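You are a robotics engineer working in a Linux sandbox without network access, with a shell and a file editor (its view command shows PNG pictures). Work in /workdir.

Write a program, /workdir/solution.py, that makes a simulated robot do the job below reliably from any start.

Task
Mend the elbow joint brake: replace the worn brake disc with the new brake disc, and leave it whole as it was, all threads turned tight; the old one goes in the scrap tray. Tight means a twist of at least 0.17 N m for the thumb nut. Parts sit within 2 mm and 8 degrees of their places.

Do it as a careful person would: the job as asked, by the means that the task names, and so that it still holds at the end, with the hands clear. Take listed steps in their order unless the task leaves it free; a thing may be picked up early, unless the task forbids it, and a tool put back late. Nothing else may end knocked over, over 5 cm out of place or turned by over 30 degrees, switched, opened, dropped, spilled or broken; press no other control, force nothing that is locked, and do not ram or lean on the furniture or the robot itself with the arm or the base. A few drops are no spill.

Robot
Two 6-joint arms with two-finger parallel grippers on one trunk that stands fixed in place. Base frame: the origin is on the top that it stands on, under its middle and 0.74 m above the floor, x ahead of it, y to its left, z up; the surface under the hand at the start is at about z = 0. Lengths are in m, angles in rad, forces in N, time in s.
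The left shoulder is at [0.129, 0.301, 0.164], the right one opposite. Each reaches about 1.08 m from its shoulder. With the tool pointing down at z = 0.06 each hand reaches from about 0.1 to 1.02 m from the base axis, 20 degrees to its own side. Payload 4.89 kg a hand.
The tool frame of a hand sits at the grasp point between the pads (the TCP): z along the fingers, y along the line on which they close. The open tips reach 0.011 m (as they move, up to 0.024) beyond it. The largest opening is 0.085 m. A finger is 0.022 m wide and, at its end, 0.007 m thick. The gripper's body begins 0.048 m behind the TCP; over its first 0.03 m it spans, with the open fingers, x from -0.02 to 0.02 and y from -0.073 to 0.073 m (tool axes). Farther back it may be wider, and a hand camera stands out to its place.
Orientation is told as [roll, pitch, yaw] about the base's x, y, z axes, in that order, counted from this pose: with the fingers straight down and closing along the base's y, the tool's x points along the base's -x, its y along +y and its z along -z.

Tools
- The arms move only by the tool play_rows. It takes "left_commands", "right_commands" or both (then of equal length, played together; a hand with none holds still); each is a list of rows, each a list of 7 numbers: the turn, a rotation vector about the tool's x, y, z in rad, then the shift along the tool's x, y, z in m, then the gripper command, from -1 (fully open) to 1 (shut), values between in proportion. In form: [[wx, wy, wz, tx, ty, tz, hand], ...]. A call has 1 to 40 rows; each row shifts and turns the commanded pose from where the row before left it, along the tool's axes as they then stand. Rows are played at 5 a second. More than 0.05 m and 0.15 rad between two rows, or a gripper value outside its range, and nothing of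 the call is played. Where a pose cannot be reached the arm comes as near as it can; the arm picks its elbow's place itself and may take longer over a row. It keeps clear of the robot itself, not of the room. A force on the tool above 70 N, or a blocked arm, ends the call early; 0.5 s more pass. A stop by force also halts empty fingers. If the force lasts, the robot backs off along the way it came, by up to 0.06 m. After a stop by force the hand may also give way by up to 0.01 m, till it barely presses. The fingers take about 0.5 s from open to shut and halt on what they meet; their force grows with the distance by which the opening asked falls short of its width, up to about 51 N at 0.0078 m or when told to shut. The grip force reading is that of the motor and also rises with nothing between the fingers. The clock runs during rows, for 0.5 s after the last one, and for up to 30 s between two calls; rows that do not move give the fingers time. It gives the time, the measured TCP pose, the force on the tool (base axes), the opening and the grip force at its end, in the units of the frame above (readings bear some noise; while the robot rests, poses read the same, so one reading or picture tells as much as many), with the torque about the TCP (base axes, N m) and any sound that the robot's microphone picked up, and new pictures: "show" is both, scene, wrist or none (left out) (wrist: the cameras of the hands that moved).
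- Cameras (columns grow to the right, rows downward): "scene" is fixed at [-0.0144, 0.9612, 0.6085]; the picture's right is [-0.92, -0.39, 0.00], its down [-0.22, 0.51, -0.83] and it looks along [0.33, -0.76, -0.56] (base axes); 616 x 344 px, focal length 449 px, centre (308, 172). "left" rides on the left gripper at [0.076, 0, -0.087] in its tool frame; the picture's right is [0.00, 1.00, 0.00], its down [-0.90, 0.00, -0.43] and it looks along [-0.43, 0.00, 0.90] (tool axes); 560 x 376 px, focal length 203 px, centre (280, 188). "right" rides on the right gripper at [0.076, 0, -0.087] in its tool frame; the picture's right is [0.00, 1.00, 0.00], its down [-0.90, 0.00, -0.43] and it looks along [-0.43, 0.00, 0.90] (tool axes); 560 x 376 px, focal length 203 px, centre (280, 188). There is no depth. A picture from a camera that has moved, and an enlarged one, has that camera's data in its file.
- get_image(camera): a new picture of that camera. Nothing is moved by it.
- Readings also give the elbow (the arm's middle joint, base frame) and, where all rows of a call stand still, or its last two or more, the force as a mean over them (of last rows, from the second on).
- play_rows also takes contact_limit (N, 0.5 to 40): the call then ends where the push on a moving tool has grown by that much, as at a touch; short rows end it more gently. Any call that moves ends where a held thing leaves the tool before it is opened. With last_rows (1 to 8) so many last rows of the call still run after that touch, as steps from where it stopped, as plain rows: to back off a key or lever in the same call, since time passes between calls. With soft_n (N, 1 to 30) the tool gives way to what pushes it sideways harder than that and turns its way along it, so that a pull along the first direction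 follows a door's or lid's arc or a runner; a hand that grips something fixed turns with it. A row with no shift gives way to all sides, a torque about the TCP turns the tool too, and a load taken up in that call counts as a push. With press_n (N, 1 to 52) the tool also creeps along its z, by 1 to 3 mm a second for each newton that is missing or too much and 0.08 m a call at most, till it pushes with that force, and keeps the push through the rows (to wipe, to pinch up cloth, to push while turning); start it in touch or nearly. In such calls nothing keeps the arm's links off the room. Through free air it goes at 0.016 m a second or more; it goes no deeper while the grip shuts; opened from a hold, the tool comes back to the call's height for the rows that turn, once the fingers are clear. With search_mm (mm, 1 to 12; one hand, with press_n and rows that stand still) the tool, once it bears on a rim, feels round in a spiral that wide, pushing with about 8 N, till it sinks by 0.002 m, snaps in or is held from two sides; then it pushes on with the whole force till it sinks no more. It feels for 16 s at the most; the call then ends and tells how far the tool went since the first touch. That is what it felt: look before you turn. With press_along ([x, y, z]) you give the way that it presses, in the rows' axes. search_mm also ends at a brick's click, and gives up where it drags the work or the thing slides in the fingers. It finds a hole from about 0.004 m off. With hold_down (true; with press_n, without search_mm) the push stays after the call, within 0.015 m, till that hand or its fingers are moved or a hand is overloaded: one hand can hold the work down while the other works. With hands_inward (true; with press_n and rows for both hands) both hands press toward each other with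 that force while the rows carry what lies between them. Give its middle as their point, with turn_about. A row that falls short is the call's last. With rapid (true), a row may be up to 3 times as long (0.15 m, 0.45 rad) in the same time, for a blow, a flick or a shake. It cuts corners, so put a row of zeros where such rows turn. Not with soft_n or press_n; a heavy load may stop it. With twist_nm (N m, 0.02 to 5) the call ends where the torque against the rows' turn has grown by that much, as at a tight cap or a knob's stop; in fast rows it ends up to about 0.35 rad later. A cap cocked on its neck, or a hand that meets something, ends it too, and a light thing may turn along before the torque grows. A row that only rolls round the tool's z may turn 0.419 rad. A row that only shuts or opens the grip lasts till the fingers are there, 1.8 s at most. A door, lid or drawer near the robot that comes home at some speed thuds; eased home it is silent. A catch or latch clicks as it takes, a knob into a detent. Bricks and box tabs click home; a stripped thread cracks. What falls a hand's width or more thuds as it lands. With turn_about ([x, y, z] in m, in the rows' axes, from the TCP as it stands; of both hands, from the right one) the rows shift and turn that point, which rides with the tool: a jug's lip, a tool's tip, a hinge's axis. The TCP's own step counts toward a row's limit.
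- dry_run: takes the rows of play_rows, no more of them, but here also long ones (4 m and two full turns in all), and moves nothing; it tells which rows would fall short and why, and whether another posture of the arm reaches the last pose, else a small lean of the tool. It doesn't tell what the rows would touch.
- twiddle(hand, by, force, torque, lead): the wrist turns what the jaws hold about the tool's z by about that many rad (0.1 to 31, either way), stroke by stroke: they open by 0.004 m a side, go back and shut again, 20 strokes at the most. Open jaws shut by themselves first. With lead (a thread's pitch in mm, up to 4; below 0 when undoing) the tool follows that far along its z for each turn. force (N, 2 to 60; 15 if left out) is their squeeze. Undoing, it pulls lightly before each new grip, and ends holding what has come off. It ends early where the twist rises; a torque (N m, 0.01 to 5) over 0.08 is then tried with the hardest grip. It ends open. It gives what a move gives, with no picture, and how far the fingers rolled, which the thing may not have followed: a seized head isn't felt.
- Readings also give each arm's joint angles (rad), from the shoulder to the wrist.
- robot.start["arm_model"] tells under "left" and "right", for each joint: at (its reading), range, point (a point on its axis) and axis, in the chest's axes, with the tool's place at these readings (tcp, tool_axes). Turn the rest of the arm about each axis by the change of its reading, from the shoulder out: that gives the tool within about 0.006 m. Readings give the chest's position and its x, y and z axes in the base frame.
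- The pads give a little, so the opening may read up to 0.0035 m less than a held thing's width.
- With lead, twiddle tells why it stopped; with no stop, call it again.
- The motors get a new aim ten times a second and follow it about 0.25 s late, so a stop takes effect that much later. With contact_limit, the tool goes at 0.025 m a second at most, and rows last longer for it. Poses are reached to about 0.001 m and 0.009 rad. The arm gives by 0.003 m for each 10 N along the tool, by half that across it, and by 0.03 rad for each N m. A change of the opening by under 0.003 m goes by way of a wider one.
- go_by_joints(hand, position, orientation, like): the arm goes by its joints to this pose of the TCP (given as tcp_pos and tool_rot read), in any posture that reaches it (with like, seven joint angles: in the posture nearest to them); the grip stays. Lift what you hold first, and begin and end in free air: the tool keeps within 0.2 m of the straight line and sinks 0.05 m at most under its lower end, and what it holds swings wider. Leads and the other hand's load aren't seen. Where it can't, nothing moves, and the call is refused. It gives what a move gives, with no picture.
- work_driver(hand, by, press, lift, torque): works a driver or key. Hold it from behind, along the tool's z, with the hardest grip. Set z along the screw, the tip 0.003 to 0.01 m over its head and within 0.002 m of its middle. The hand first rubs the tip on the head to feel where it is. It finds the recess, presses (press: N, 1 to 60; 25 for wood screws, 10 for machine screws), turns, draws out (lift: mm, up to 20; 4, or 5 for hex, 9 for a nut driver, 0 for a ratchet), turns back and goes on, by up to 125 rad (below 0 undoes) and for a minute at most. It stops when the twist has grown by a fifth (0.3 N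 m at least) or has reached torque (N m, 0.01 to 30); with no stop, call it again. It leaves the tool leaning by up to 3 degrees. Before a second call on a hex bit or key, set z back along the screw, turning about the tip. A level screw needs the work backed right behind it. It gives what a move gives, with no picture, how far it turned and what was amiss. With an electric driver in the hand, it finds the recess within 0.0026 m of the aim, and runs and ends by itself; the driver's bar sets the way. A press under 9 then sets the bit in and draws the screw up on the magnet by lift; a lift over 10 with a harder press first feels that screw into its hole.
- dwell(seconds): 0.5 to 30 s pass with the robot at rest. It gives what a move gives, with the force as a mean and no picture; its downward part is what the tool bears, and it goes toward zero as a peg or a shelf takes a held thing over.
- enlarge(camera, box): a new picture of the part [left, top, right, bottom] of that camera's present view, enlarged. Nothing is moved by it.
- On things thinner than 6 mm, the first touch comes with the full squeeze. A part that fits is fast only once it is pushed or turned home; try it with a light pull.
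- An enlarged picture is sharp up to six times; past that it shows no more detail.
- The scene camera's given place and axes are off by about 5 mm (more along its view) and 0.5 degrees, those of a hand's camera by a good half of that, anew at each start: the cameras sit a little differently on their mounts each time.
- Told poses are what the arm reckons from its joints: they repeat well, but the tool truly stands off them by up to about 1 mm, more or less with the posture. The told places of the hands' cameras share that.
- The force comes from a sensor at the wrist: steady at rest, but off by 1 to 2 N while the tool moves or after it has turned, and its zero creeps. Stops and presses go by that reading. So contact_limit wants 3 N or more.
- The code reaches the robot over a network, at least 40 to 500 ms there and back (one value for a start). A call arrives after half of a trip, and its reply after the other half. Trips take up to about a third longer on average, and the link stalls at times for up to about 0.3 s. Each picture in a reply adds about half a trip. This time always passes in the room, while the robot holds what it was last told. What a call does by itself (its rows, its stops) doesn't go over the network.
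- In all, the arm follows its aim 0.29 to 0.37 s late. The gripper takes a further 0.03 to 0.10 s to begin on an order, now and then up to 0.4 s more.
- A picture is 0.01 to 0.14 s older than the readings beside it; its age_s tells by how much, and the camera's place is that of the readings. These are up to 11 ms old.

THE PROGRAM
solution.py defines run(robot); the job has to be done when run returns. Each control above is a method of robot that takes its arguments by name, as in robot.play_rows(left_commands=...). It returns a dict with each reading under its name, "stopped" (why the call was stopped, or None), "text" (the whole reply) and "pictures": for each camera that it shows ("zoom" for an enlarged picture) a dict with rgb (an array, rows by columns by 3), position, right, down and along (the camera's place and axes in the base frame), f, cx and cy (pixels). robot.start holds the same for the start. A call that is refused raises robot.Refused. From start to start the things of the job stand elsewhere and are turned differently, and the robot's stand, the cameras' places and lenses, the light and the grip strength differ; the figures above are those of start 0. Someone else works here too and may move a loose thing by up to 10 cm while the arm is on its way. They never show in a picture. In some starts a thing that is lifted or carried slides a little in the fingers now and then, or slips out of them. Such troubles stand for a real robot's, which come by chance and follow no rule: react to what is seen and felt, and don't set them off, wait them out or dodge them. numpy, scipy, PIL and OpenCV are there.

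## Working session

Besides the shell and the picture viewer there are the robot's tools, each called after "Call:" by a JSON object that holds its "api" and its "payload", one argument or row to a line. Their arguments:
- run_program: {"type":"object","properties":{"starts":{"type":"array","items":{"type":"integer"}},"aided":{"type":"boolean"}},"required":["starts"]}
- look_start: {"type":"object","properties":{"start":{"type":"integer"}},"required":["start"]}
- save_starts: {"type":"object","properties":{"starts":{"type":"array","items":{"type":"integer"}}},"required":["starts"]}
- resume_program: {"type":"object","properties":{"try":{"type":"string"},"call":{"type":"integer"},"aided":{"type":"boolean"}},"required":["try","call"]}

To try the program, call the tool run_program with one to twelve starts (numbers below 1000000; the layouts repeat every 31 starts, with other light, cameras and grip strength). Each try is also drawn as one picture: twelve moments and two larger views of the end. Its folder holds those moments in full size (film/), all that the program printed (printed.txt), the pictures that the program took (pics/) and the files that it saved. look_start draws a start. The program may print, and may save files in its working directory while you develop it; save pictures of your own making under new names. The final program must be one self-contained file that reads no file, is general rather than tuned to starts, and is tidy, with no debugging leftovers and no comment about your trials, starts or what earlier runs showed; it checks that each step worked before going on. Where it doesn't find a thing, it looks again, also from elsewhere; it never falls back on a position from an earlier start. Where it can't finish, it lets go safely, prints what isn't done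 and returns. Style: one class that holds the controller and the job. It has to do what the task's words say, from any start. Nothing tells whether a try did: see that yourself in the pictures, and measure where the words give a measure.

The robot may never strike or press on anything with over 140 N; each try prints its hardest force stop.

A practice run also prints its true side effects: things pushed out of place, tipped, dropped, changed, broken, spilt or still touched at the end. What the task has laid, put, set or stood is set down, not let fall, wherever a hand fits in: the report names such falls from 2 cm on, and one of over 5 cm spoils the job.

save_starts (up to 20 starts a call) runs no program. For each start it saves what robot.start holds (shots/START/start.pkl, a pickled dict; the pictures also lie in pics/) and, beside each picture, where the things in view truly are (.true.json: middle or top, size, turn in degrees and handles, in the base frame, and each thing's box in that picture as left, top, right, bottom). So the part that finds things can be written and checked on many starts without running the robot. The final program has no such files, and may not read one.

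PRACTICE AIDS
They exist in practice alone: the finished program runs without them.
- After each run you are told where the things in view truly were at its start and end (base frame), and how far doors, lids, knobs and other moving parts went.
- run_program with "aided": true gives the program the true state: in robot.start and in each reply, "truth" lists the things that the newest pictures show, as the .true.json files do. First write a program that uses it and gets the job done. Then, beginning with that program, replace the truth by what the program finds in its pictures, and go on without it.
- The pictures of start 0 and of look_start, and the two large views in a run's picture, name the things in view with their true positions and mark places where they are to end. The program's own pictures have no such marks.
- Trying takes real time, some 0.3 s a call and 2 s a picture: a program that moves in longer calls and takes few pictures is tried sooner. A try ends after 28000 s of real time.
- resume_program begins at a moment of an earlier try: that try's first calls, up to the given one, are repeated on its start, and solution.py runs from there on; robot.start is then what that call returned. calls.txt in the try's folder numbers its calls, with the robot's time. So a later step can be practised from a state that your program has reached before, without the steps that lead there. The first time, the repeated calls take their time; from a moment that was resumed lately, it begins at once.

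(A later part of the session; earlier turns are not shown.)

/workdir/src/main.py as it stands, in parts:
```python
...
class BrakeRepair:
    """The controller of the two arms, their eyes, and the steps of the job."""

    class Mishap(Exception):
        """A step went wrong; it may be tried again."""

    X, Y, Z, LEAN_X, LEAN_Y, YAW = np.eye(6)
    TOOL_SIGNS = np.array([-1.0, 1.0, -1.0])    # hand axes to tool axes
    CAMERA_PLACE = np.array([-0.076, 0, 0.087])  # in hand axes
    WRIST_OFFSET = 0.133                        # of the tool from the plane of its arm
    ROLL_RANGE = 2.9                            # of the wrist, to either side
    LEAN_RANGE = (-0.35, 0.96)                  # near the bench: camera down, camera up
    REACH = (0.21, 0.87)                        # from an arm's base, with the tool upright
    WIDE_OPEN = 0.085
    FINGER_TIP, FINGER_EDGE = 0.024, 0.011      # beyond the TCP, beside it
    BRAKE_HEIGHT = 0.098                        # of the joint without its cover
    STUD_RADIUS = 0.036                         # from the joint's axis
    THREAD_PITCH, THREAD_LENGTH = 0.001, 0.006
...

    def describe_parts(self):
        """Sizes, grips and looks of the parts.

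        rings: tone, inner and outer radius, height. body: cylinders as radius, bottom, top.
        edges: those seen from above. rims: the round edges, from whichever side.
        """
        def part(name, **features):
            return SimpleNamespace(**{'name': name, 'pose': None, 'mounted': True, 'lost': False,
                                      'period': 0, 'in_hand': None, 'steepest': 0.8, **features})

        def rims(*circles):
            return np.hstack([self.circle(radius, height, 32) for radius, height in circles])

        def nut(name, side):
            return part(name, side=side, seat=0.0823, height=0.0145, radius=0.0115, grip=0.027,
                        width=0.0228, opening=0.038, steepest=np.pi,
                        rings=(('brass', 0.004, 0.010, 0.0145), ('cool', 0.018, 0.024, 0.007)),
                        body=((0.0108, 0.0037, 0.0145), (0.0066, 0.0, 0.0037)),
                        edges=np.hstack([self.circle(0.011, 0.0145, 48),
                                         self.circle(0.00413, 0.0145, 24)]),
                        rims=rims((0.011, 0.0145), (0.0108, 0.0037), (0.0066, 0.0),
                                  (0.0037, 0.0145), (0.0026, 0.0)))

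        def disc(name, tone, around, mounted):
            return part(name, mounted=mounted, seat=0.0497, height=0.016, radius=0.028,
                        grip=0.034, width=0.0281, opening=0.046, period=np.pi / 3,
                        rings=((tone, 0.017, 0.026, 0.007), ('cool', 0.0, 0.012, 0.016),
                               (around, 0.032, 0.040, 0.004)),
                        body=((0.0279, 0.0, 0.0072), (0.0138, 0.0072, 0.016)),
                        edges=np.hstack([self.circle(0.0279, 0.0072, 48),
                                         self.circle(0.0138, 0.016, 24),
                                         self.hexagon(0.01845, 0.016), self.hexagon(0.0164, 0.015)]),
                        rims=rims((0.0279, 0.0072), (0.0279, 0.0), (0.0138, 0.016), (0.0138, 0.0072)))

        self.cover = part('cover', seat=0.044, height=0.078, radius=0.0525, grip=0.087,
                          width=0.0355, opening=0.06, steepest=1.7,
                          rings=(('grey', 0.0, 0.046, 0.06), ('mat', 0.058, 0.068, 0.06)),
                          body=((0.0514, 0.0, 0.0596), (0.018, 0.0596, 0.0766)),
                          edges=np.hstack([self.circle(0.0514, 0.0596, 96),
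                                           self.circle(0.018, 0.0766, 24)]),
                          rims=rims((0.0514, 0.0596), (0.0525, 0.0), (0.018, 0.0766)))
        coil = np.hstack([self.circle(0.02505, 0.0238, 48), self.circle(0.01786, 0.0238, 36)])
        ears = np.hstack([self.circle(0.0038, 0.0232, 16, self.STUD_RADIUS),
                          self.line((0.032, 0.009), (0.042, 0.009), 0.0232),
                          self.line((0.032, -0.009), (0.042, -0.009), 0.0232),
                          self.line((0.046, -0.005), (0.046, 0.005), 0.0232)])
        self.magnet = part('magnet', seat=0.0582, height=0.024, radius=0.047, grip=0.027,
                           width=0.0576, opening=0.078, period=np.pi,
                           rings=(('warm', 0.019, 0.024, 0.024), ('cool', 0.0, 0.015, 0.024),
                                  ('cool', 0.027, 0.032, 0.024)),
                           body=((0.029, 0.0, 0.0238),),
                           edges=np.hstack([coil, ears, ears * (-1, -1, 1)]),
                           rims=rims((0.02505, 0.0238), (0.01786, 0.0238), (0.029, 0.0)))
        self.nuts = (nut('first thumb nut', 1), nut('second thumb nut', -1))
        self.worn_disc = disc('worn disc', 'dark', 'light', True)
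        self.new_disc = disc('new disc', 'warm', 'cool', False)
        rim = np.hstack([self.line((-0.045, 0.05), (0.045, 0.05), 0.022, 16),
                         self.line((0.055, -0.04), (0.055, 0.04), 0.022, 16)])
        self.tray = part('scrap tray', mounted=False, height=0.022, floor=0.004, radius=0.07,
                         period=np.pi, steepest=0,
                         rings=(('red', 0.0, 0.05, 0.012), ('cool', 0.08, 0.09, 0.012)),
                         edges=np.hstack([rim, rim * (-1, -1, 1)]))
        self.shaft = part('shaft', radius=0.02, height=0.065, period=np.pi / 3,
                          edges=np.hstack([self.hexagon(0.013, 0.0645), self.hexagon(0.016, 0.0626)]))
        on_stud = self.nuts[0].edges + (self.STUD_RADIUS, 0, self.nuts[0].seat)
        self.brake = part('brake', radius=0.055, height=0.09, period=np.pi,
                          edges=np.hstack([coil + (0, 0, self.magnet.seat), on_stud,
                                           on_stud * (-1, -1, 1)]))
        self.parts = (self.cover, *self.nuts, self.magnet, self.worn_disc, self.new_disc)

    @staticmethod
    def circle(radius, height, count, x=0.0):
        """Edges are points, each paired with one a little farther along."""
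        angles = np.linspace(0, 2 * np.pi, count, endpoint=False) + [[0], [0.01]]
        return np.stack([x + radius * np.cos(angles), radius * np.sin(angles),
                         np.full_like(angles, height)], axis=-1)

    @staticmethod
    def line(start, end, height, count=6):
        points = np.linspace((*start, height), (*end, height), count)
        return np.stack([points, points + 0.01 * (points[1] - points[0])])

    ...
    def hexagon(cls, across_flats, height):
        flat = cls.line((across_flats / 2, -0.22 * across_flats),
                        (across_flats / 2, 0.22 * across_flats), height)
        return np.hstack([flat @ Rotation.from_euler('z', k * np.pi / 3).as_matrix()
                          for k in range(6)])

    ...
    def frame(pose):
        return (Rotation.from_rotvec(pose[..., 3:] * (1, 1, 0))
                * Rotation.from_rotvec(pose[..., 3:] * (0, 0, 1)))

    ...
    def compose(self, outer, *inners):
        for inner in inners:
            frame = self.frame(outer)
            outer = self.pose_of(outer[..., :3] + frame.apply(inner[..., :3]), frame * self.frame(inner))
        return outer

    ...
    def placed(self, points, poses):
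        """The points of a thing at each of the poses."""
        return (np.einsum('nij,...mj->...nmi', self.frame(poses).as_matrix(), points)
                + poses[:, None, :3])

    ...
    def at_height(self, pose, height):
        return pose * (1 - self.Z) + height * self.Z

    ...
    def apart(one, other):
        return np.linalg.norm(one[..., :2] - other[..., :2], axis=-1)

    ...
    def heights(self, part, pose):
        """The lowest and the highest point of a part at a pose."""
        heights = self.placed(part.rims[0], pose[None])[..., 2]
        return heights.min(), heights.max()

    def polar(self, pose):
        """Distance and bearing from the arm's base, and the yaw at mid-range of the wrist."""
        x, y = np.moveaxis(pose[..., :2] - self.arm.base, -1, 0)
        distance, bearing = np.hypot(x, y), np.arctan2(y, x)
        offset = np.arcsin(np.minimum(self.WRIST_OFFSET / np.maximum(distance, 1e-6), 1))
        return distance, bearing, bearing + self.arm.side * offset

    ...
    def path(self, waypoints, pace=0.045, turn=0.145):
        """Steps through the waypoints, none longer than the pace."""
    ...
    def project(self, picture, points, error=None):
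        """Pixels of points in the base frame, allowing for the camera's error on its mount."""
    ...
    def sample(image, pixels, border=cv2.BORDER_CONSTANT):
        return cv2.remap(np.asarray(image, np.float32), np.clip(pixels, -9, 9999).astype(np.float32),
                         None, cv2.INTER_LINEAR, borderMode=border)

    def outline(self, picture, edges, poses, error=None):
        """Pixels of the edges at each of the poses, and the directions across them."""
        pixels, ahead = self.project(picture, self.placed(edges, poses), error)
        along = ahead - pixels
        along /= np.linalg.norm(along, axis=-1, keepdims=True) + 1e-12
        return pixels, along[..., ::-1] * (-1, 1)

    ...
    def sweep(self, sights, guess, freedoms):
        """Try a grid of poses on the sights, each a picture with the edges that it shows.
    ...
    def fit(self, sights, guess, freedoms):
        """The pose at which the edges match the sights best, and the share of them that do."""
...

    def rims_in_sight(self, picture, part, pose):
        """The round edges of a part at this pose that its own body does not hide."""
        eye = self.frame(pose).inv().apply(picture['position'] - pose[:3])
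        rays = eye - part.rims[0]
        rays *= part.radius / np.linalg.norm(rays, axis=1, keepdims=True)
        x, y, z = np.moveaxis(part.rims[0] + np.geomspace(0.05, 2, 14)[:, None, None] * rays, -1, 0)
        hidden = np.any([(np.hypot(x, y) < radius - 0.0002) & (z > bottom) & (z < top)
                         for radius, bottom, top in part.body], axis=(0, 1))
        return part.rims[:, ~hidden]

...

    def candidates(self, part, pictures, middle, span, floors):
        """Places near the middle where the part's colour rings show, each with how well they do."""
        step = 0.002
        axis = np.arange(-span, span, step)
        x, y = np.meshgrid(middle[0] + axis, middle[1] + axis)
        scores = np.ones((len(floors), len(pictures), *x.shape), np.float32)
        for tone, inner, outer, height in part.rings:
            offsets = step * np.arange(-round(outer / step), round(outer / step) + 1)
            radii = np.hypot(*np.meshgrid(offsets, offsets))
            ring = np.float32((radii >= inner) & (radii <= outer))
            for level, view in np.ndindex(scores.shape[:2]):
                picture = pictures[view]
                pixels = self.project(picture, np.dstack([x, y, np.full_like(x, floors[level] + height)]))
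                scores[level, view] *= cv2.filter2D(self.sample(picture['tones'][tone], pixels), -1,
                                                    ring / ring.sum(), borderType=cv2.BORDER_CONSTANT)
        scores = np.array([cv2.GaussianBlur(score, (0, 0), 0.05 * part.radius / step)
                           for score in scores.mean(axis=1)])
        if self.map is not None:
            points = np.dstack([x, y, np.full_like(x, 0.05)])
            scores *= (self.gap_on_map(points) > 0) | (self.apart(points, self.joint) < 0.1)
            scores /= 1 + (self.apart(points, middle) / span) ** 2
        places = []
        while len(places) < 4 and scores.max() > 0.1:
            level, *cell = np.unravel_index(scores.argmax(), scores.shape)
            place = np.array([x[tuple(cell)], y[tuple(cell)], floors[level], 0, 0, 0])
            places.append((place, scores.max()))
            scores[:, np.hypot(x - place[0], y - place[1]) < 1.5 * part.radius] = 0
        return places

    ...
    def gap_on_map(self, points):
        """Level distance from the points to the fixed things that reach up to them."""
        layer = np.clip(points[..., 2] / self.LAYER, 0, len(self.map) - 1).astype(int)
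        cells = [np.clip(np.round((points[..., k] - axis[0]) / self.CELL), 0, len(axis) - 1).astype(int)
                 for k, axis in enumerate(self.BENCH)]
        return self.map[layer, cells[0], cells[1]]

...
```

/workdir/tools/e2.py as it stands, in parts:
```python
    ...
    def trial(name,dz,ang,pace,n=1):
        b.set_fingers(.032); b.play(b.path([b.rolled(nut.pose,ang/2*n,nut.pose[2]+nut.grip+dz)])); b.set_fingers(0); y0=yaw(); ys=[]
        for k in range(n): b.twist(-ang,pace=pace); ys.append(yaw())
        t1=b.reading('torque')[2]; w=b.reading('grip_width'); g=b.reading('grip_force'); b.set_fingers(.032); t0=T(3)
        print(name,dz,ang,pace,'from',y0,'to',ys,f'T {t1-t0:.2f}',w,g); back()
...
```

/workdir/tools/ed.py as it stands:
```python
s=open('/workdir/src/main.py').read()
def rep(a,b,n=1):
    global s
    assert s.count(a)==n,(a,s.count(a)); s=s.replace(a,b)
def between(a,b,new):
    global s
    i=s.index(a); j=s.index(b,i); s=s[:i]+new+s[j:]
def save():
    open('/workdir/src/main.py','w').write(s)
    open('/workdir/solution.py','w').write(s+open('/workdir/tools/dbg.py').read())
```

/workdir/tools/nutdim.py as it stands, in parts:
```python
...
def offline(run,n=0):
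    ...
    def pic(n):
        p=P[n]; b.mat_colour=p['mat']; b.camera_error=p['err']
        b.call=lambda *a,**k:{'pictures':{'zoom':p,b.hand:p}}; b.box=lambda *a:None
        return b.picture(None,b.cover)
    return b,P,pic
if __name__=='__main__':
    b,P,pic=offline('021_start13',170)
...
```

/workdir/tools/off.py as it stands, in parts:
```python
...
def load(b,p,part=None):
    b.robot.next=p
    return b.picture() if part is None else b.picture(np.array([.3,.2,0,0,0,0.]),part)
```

View /workdir/v/a.png

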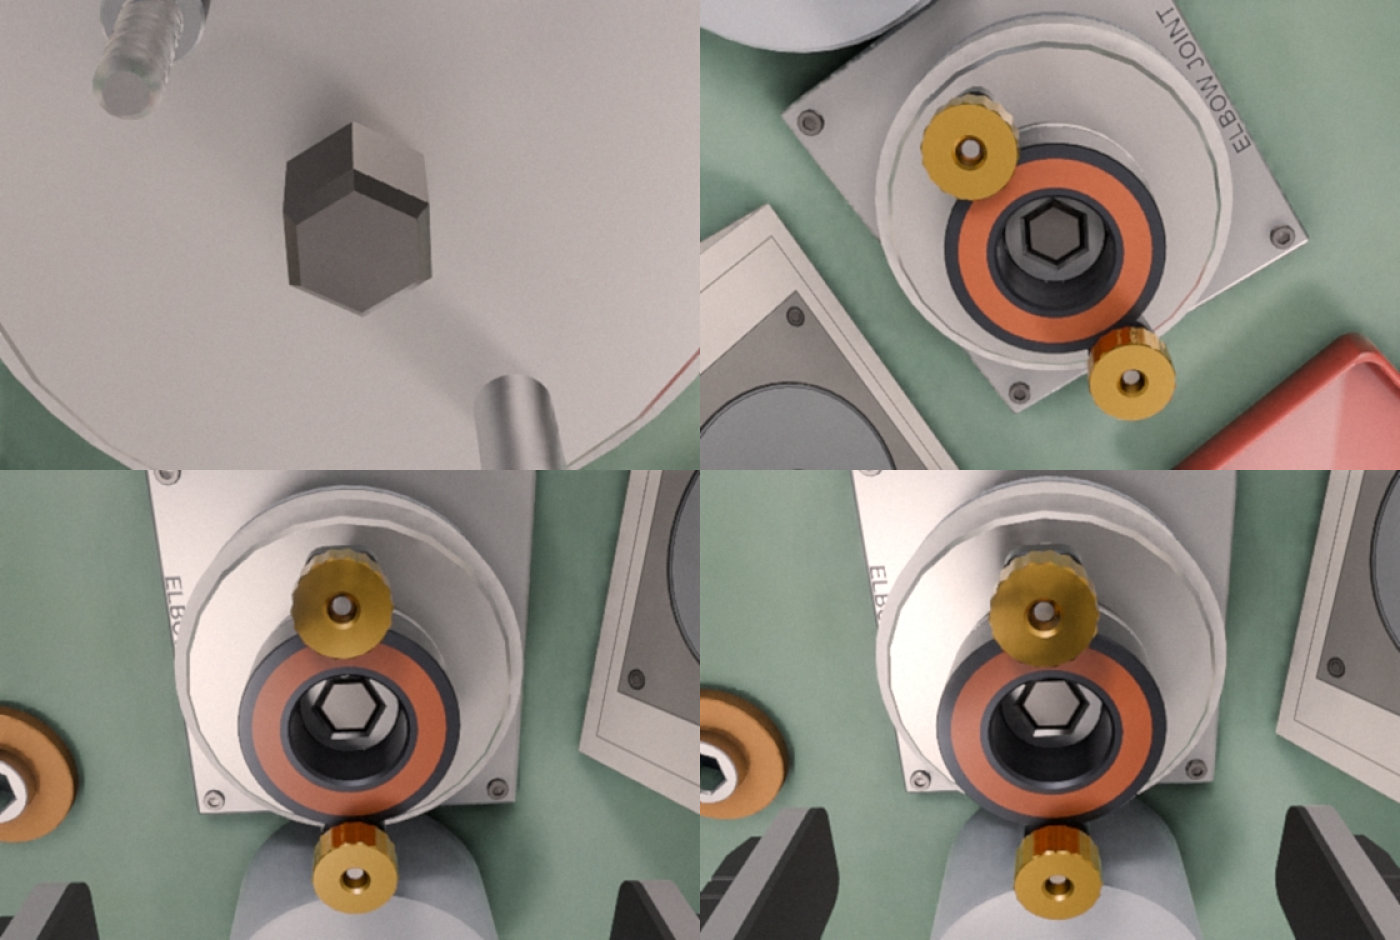

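```bash
cd /workdir && python - <<'E'
s=open('tools/nutdim.py').read()
s=s.replace("b.box=lambda *a:None\n","b.box=lambda *a:None\n        b.tool_in=lambda q:np.zeros(6); b.told_tool=lambda:np.zeros(6)\n")
open('tools/nutdim.py','w').write(s)
E
python tools/dims.py
```

```text
pose [234.3  49.   16. ] 180.0
   [28.32  1.45] [(0.76, 96), (0.73, 96), (0.67, 96)]
   [28.15  4.43] [(0.93, 54), (0.85, 54), (0.89, 54)]
   [13.62  0.04] [(1.0, 96), (1.0, 96), (1.0, 96)]
pose [122.8 211.   77.5] 180.0
   [52.42  0.19] [(0.96, 96), (0.95, 96), (0.95, 96)]
   [49.23  1.  ] [(0.98, 96), (0.97, 96), (0.92, 96)]
   [52.87 52.36] [(0.91, 32), (0.91, 34), (0.91, 33)]
   [49.18 56.55] [(0.74, 70), (0.85, 68), (0.91, 67)]
pose [466.2 224.7  24. ] 180.0
   [29.2   2.08] [(0.39, 62), (0.6, 62), (0.97, 96)]
   [14.71  2.47] [(0.23, 75), (0.74, 76), (0.99, 96)]
   [28.97 24.61] [(0.17, 47), (0.68, 47), (0.69, 39)]
   [14.94 23.84] [(0.22, 37), (0.97, 38), (0.87, 52)]
```

View /workdir/v/a.png

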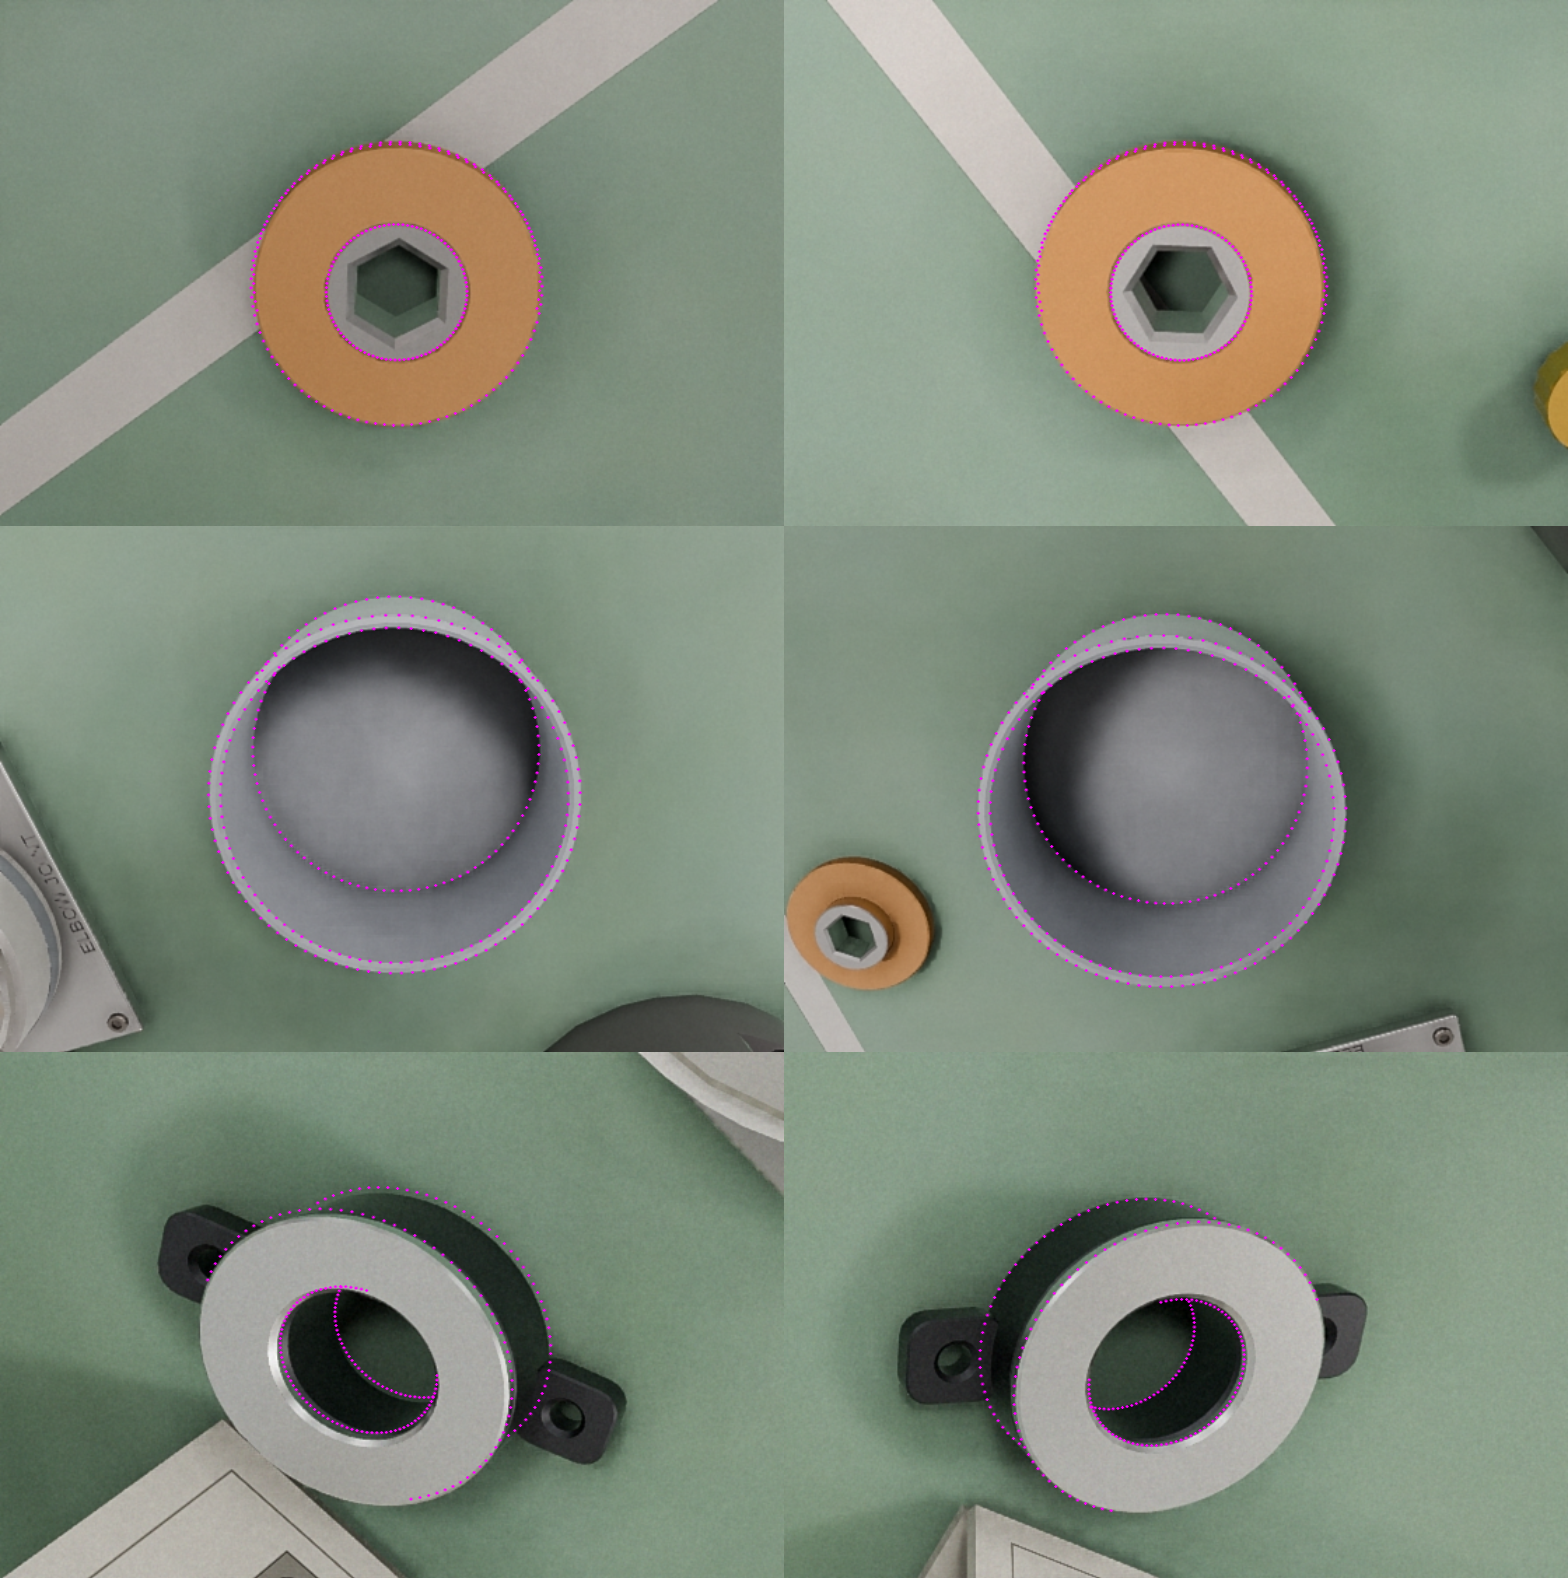

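```bash
cd /workdir && python - <<'E'
import sys; sys.path.insert(0,'tools')
from ed import *
import ed
between("    def describe_parts(self):","    @staticmethod\n    def circle(",'''    def describe_parts(self):
        """Sizes, looks and grips of the parts.

        solids: tubes as shape, shift to both sides along x, inner and outer radius, bottom, top.
        looks: for each way of lying, rings of colour as tone, inner and outer radius, height.
        edges: those seen from above. rims: the round edges, from whichever side.
        pinches: where the pads can hold, as distance from the axis, bottom, top, width, opening.
        grip: the TCP's height when the part is held upright. rights_from: the tilt from which it
        falls on its foot by itself.
        """
        def part(name, pinches=((0,) * 5,), **features):
            return SimpleNamespace(**{
                'name': name, 'pose': None, 'mounted': True, 'lost': False, 'fell': False, 'period': 0,
                'pinches': pinches, 'width': pinches[0][3], 'opening': pinches[0][4], **features})

        def rims(*circles):
            return np.hstack([self.circle(radius, height, 32) for radius, height in circles])

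        def nut(name, side):
            return part(name, side=side, seat=0.0823, height=0.0145, radius=0.0115, grip=0.027,
                        rights_from=0.5, pinches=((0, 0.0037, 0.0145, 0.0228, 0.038),),
                        solids=((self.ROUND, 0, 0, 0.0109, 0.0037, 0.0145),
                                (self.ROUND, 0, 0, 0.0066, 0, 0.0145)),
                        looks=[(('brass', 0.004, 0.010, 0.0145), ('cool', 0.018, 0.024, 0.007))],
                        edges=np.hstack([self.circle(0.011, 0.0145, 48),
                                         self.circle(0.00413, 0.0145, 24)]),
                        rims=rims((0.011, 0.0145), (0.0108, 0.0037), (0.0066, 0), (0.0037, 0.0145),
                                  (0.0026, 0)))

        def disc(name, tone, around, mounted):
            return part(name, mounted=mounted, seat=0.0497, height=0.016, radius=0.028, grip=0.034,
                        period=np.pi / 3, rights_from=1.2,
                        pinches=((0, 0.0072, 0.016, 0.0281, 0.046), (0, 0, 0.0072, 0.056, 0.072)),
                        solids=((self.ROUND, 0, 0, 0.0279, 0, 0.0072), (self.ROUND, 0, 0, 0.0138, 0, 0.016)),
                        looks=[((tone, 0.017, 0.026, 0.007), ('cool', 0, 0.012, 0.016),
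                                (around, 0.032, 0.040, 0.004))],
                        edges=np.hstack([self.circle(0.0279, 0.0072, 48),
                                         self.circle(0.0138, 0.016, 24),
                                         self.hexagon(0.01845, 0.016), self.hexagon(0.0164, 0.015)]),
                        rims=rims((0.0279, 0.0072), (0.0279, 0), (0.0138, 0.016), (0.0137, 0)))

        self.cover = part('cover', seat=0.044, height=0.078, radius=0.0525, grip=0.087, rights_from=0.5,
                          pinches=((0, 0.06, 0.0766, 0.0355, 0.06), (0.051, 0.002, 0.018, 0.0045, 0.024)),
                          solids=((self.ROUND, 0, 0.0493, 0.052, 0, 0.0596),
                                  (self.ROUND, 0, 0, 0.0514, 0.0566, 0.0596),
                                  (self.ROUND, 0, 0, 0.018, 0.0566, 0.0766)),
                          looks=[(('grey', 0, 0.046, 0.06), ('mat', 0.058, 0.068, 0.06))],
                          edges=np.hstack([self.circle(0.0514, 0.0596, 96),
                                           self.circle(0.018, 0.0766, 24)]),
                          rims=rims((0.0517, 0.0596), (0.0524, 0), (0.018, 0.0766), (0.0493, 0),
                                    (0.0492, 0.0566)))
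        coil = np.hstack([self.circle(0.02505, 0.0238, 48), self.circle(0.01786, 0.0238, 36)])
        ears = np.hstack([self.circle(0.0038, 0.0232, 16, self.STUD_RADIUS),
                          self.line((0.032, 0.009), (0.042, 0.009), 0.0232),
                          self.line((0.032, -0.009), (0.042, -0.009), 0.0232),
                          self.line((0.046, -0.005), (0.046, 0.005), 0.0232)])
        self.magnet = part('magnet', seat=0.0582, height=0.024, radius=0.047, grip=0.027, period=np.pi,
                           rights_from=1.2, pinches=((0, 0.003, 0.021, 0.0576, 0.078),),
                           solids=((self.ROUND, 0, 0.015, 0.029, 0, 0.0238),
                                   (self.SQUARE, 0.037, 0, 0.009, 0.016, 0.0232)),
                           looks=[(('warm', 0.019, 0.024, 0.024), ('cool', 0, 0.015, 0.024),
                                   ('cool', 0.027, 0.032, 0.024)),
                                  (('dark', 0, 0.018, 0.024), ('light', 0.05, 0.06, 0.024))],
                           edges=np.hstack([coil, ears, ears * (-1, -1, 1)]),
                           rims=rims((0.02505, 0.0238), (0.01786, 0.0238), (0.029, 0.0234),
                                     (0.029, 0.0005), (0.015, 0.0005)))
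        self.nuts = (nut('first thumb nut', 1), nut('second thumb nut', -1))
        self.worn_disc = disc('worn disc', 'dark', 'light', True)
        self.new_disc = disc('new disc', 'warm', 'cool', False)
        rim = np.hstack([self.line((-0.045, 0.05), (0.045, 0.05), 0.022, 16),
                         self.line((0.055, -0.04), (0.055, 0.04), 0.022, 16)])
        self.tray = part('scrap tray', mounted=False, height=0.022, floor=0.004, radius=0.07, period=np.pi,
                         solids=((self.SQUARE, 0, 0.048, 0.055, 0, 0.022),
                                 (self.SQUARE, 0, 0, 0.055, 0, 0.004)),
                         looks=[(('red', 0, 0.05, 0.012), ('cool', 0.08, 0.09, 0.012))],
                         edges=np.hstack([rim, rim * (-1, -1, 1)]))
        self.housing = part('housing', seat=0, solids=(
            (self.SQUARE, 0, 0, 0.065, 0, 0.006), (self.ROUND, 0, 0, 0.0525, 0, 0.0497),
            (self.ROUND, 0, 0, 0.009, 0, 0.0645), (self.ROUND, self.STUD_RADIUS, 0, 0.004, 0, 0.091)))
        self.shaft = part('shaft', radius=0.02, height=0.065, period=np.pi / 3,
                          edges=np.hstack([self.hexagon(0.013, 0.0645), self.hexagon(0.016, 0.0626)]))
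        on_stud = self.nuts[0].edges + (self.STUD_RADIUS, 0, self.nuts[0].seat)
        self.brake = part('brake', radius=0.055, height=0.09, period=np.pi,
                          edges=np.hstack([coil + (0, 0, self.magnet.seat), on_stud,
                                           on_stud * (-1, -1, 1)]))
        self.parts = (self.cover, *self.nuts, self.magnet, self.worn_disc, self.new_disc)

''')
rep("    WRIST_OFFSET = 0.133 ","    ROUND, SQUARE = 2, np.inf                   # shapes, as the norm that gives the radius\n    WRIST_OFFSET = 0.133 ")
rep('''    def polar(self, pose):''','''    def outside(self, part, pose, points):
        """How far the points lie outside a part at a pose; below zero within it."""
        points = (points - pose[:3]) @ self.frame(pose).as_matrix()
        distances = []
        for shape, shift, inner, outer, bottom, top in part.solids:
            radius = np.linalg.norm(abs(points[..., :2]) - (shift, 0), shape, axis=-1)
            beside = np.maximum(radius - outer, inner - radius if inner else -1)
            above = np.maximum(points[..., 2] - top, bottom - points[..., 2])
            distances.append(np.where(np.minimum(beside, above) > 0, np.hypot(beside, above),
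                                      np.maximum(beside, above)))
        return np.min(distances, axis=0)

    def polar(self, pose):''')
between("    def rims_in_sight(","    def candidates(",'''    def in_sight(self, picture, part, edges, pose):
        """Those edges of a part at this pose that its own body does not hide."""
        points = self.placed(edges[0], pose[None])[0]
        rays = picture['position'] - points
        rays *= part.radius / np.linalg.norm(rays, axis=1, keepdims=True)
        on_rays = points + np.linspace(0.04, 2, 50)[:, None, None] * rays
        return edges[:, self.outside(part, pose, on_rays).min(axis=0) > -0.0004]

    def fit_any_way(self, pictures, part, place):
        """Fit a part that may lie tilted or upside down near a place, from several sides."""
        def sights(middle, attitude):
            pose = self.compose(middle, attitude)
            return [(picture, self.placed(self.in_sight(picture, part, part.rims, pose), attitude[None])[:, 0])
                    for picture in pictures]

        span = 0.002 + 0.25 * part.radius
        shifts = np.array([span * self.X, span * self.Y, 1.5 * span * self.Z])
        trials = []
        for tilt in np.linspace(0, np.pi, 13):
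            for heading in np.linspace(0, 2 * np.pi, max(round(24 * np.sin(tilt)), 1), endpoint=False):
                attitude = self.compose(tilt * (np.cos(heading) * self.LEAN_X + np.sin(heading) * self.LEAN_Y),
                                        -part.height / 2 * self.Z)
                middle = self.at_height(place, max(place[2] + part.height / 2, -self.heights(part, attitude)[0]))
                contrast, amounts, _ = self.sweep(sights(middle, attitude), middle, list(zip(shifts, (3, 3, 4))))
                trials.append((contrast, middle + amounts @ shifts, attitude))
        fits = []
        for _, middle, attitude in sorted(trials, key=lambda trial: -trial[0])[:16]:
            middle, share = self.fit(sights(middle, attitude), middle, [
                *((shift / 4, 2) for shift in shifts), (0.12 * self.LEAN_X, 1), (0.12 * self.LEAN_Y, 1)])
            pose = self.compose(middle, attitude)
            fits.append((pose, share * (self.heights(part, pose)[0] > -0.002)))
        self.FITS=fits
        pose, share = max(fits, key=lambda fit: fit[1])
        if part.period:
            spins = pose + np.outer(np.arange(0, part.period, 0.05), self.YAW)
            pose = max(spins, key=lambda spin: self.sweep(
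                [(picture, self.in_sight(picture, part, part.edges, spin)) for picture in pictures],
                spin, [(0.001 * self.Z, 1)])[0])
        return pose, share

''')
rep('''        scores = np.ones((len(floors), len(pictures), *x.shape), np.float32)
        for tone, inner, outer, height in part.rings:
            offsets = step * np.arange(-round(outer / step), round(outer / step) + 1)
            radii = np.hypot(*np.meshgrid(offsets, offsets))
            ring = np.float32((radii >= inner) & (radii <= outer))
            for level, view in np.ndindex(scores.shape[:2]):
                picture = pictures[view]
                pixels = self.project(picture, np.dstack([x, y, np.full_like(x, floors[level] + height)]))
                scores[level, view] *= cv2.filter2D(self.sample(picture['tones'][tone], pixels), -1,
                                                    ring / ring.sum(), borderType=cv2.BORDER_CONSTANT)
        scores = np.array([cv2.GaussianBlur(score, (0, 0), 0.05 * part.radius / step)
                           for score in scores.mean(axis=1)])
        if self.map is not None:
            points = np.dstack([x, y, np.full_like(x, 0.05)])
            scores *= (self.gap_on_map(points) > 0) | (self.apart(points, self.joint) < 0.1)
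            scores /= 1 + (self.apart(points, middle) / span) ** 2
''','''
        def match(picture, floor, tone, inner, outer, height):
            offsets = step * np.arange(-round(outer / step), round(outer / step) + 1)
            radii = np.hypot(*np.meshgrid(offsets, offsets))
            ring = np.float32((radii >= inner) & (radii <= outer))
            pixels = self.project(picture, np.dstack([x, y, np.full_like(x, floor + height)]))
            return cv2.filter2D(self.sample(picture['tones'][tone], pixels), -1, ring / ring.sum(),
                                borderType=cv2.BORDER_CONSTANT)

        scores = np.array([[np.mean([np.prod([match(picture, floor, *ring) for ring in look], axis=0)
                                     for picture in pictures], axis=0) for floor in floors]
                           for look in (part.looks if part.lost else part.looks[:1])]).max(axis=0)
        scores = np.array([cv2.GaussianBlur(score, (0, 0), 0.05 * part.radius / step) for score in scores])
        if self.map is not None:
            points = np.dstack([x, y, np.full_like(x, 0.05)])
            scores *= (self.gap_on_map(points) > 0) / (1 + (self.apart(points, middle) / span) ** 2)
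''')
save()
E
cat > tools/tv.py <<'E'
import sys,time; sys.path[:0]=['tools','.']
from nutdim import *
from multiprocessing import Pool
C=pickle.load(open(sys.argv[1],'rb'))
def setup(c):
    b=BrakeRepair.__new__(BrakeRepair); b.describe_parts(); b.map=None; b.hand='right'; b.arms={'right':SimpleNamespace(offsets=[])}
    b.box=lambda *a:None; b.tool_in=lambda q:np.zeros(6); b.told_tool=lambda:np.zeros(6); pics=[]
    for p in c['pics']:
        b.mat_colour=p['mat']; b.camera_error=p['err']; b.call=lambda *a,**k:{'pictures':{'zoom':p}}; pics.append(b.picture(None,b.cover))
    part=[p for p in b.parts if p.name==c['name']][0]; part.lost=True
    return b,pics,part
def one(k):
    c=C[k]; b,pics,part=setup(c); place=c['place']; t=time.process_time()
    floors=np.arange(max(place[2]-.03,-.004),place[2]+.03,.003)
    cs=b.candidates(part,pics,place,part.radius+.04,floors)
    if not cs: return f"{k} {c['name']} no candidate"
    pose,share=b.fit_any_way(pics,part,cs[0][0]); mid=b.compose(pose,part.height/2*b.Z)
    ax=lambda p:b.frame(p).apply((0,0,1))
    others=[s for p,s in getattr(b,'FITS',[]) if ax(p)@ax(pose)<.95 or np.linalg.norm(p[:3]-pose[:3])>.004]
    ims=[]
    for p in pics[:2]:
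        im=p['rgb'].copy()
        for E in (part.rims,)+((part.edges,) if part is b.magnet else ()):
          for u in b.outline(p,b.in_sight(p,part,E,pose),pose[None])[0][0]:
            if abs(u).max()<3000: cv2.circle(im,tuple(int(x) for x in np.round(u*16)),20,(255,0,255),-1,cv2.LINE_AA,4)
        cv2.putText(im,f'{k} {share:.2f}',(4,22),0,.8,(255,0,0),2); ims.append(im)
    cv2.imwrite(f'v/case{k}.png',np.hstack(ims)[...,::-1])
    e=(mid[:3]-c['centre'])*1000; bad=np.linalg.norm(e)>3 or abs(np.degrees(b.tilt(pose))-c['tilt'])>6
    return f"{k:2d} {c['name'][-9:]:9s} t{c['tilt']:3d} got {np.degrees(b.tilt(pose)):3.0f} e={np.round(e,1).tolist()} start={np.round((cs[0][0][:3]+(0,0,part.height/2)-c['centre'])*1000).astype(int).tolist()} {cs[0][1]:.2f} share {share:.2f} next {max(others,default=0):.2f} {time.process_time()-t:.0f}s {'BAD' if bad else ''}"
if __name__=='__main__':
    cv2.setNumThreads(1)
    ks=[int(a) for a in sys.argv[2:]] or range(len(C))
    with Pool(2) as p:
        for l in p.imap(one,ks): print(l)
E
python - <<'E'
# add the upside-down magnet
import pickle,numpy as np
C=pickle.load(open('/workdir/v/cases.pkl','rb')); P={p['n']:p for p in pickle.load(open('/workdir/runs/022_start10/pics.pkl','rb'))}
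C.append(dict(run='022_start10',n=541,name='magnet',centre=[.466,.225,.012],tilt=180,yaw=0,place=np.array([.466,.225,0,0,0,0]),pics=[{k:v for k,v in P[n].items() if k!='truth'} for n in(541,544,547)]))
pickle.dump(C,open('/workdir/v/cases.pkl','wb'))
E
OMP_NUM_THREADS=1 python tools/tv.py v/cases.pkl
```

```text
 0 thumb nut t 90 got  90 e=[0.0, 0.0, -1.3] start=[1, -1, -6] 0.90 share 0.64 next 0.29 11s 
 1 thumb nut t  0 got   5 e=[-0.1, 0.7, -0.8] start=[0, 0, -2] 0.98 share 0.50 next 0.43 10s 
 2 worn disc t  0 got   1 e=[0.2, 1.0, -0.4] start=[0, 1, -1] 0.75 share 0.61 next 0.46 9s 
 3 cover     t  0 got   0 e=[0.2, 0.1, -0.5] start=[-3, 3, -15] 0.53 share 0.70 next 0.22 9s 
 4 thumb nut t  0 got   1 e=[0.5, 0.0, -1.6] start=[1, 0, -2] 0.84 share 0.46 next 0.41 10s 
 5 worn disc t 29 got  28 e=[1.3, 0.1, -1.6] start=[5, 3, -5] 0.54 share 0.66 next 0.54 8s 
 6 thumb nut t 90 got  89 e=[0.7, 0.2, -0.9] start=[0, 0, -9] 0.91 share 0.55 next 0.36 10s 
 7 magnet    t  0 got   1 e=[1.5, -0.1, 0.0] start=[0, 1, -1] 0.83 share 0.75 next 0.58 10s 
 8 cover     t  0 got   0 e=[0.6, 0.0, -0.6] start=[-4, 1, -1] 0.78 share 0.83 next 0.00 8s 
 9 thumb nut t180 got  14 e=[-0.1, 0.9, -1.0] start=[1, 0, -5] 0.96 share 0.41 next 0.38 9s BAD
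10 worn disc t165 got 165 e=[0.3, -0.6, -0.1] start=[-1, 2, 10] 0.54 share 0.73 next 0.43 8s 
11 new disc  t 16 got  16 e=[0.1, -0.1, -0.3] start=[0, 0, 1] 0.84 share 0.73 next 0.59 8s 
12 cover     t 90 got  89 e=[0.8, -0.3, 0.9] start=[-2, 1, -15] 0.60 share 0.49 next 0.42 8s 
13 worn disc t 17 got  16 e=[-0.0, -0.2, 0.0] start=[-1, -1, 1] 0.72 share 0.67 next 0.57 8s 
14 new disc  t  0 got   1 e=[0.2, -0.5, -0.2] start=[0, -1, 2] 0.97 share 0.78 next 0.41 8s 
15 magnet    t  0 got   1 e=[0.1, -0.9, 0.2] start=[-1, -1, -1] 0.82 share 0.78 next 0.64 9s 
16 worn disc t 25 got  25 e=[-0.1, 0.0, -0.3] start=[-2, -5, 9] 0.66 share 0.46 next 0.42 8s 
17 new disc  t  0 got   2 e=[0.0, 0.5, -0.6] start=[-1, 1, -1] 0.96 share 0.65 next 0.00 8s 
18 magnet    t  0 got   2 e=[-0.3, 0.5, -0.6] start=[1, 1, -1] 0.87 share 0.55 next 0.33 10s 
19 magnet    t  0 got   3 e=[0.1, 0.7, 0.4] start=[-1, 1, -1] 0.82 share 0.61 next 0.00 10s 
20 magnet    t  0 got   2 e=[0.0, 0.8, 0.1] start=[0, 0, -1] 0.82 share 0.57 next 0.00 10s 
21 thumb nut t180 got 178 e=[-0.4, 0.5, -0.6] start=[-1, 0, -5] 0.99 share 0.46 next 0.00 9s 
22 thumb nut t  0 got   1 e=[0.3, 0.6, -0.2] start=[1, 1, -1] 0.81 share 0.52 next 0.40 9s 
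23 new disc  t180 got 180 e=[0.4, -1.0, -0.1] start=[0, -1, 2] 0.95 share 0.87 next 0.49 8s 
24 magnet    t  0 got   1 e=[1.4, 0.1, -0.4] start=[1, 0, -1] 0.88 share 0.83 next 0.67 9s 
25 new disc  t  0 got   1 e=[0.5, 0.1, 0.1] start=[2, 1, -1] 0.96 share 0.74 next 0.45 8s 
26 new disc  t  0 got   1 e=[0.7, -0.5, -0.1] start=[0, 0, -1] 0.97 share 0.69 next 0.00 8s 
27 new disc  t 10 got   8 e=[1.0, -0.3, -1.2] start=[2, 1, -3] 0.94 share 0.73 next 0.43 8s 
28 cover     t180 got 180 e=[-0.5, 0.9, -0.7] start=[6, 10, 26] 0.54 share 0.76 next 0.45 9s 
29 cover     t180 got 180 e=[-0.3, 1.0, -1.0] start=[4, 5, 17] 0.66 share 0.84 next 0.00 9s 
30 cover     t  0 got   0 e=[0.5, -0.3, 0.5] start=[-4, -3, 1] 0.70 share 0.75 next 0.29 8s 
31 magnet    t 64 got  64 e=[-0.1, -1.3, -0.8] start=[2, -4, -17] 0.73 share 0.57 next 0.37 10s 
32 magnet    t180 got 180 e=[0.3, -0.2, -1.6] start=[1, -1, -4] 0.54 share 0.52 next 0.00 9s 
```

```bash
cd /workdir && python - <<'E'
import cv2,numpy as np
ims=[cv2.imread(f'v/case{k}.png') for k in (9,21,1,4,6,0)]
def crop(im):
    h,w=im.shape[:2]; w//=2
    return np.hstack([cv2.resize(im[h//2-100:h//2+100,o+w//2-100:o+w//2+100],None,fx=2,fy=2,interpolation=cv2.INTER_CUBIC) for o in(0,w)])
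ims=[crop(i) for i in ims]
cv2.imwrite('v/a.png',np.vstack([np.hstack(ims[k:k+2]) for k in(0,2,4)]))
E
```

```text
(no output)
```

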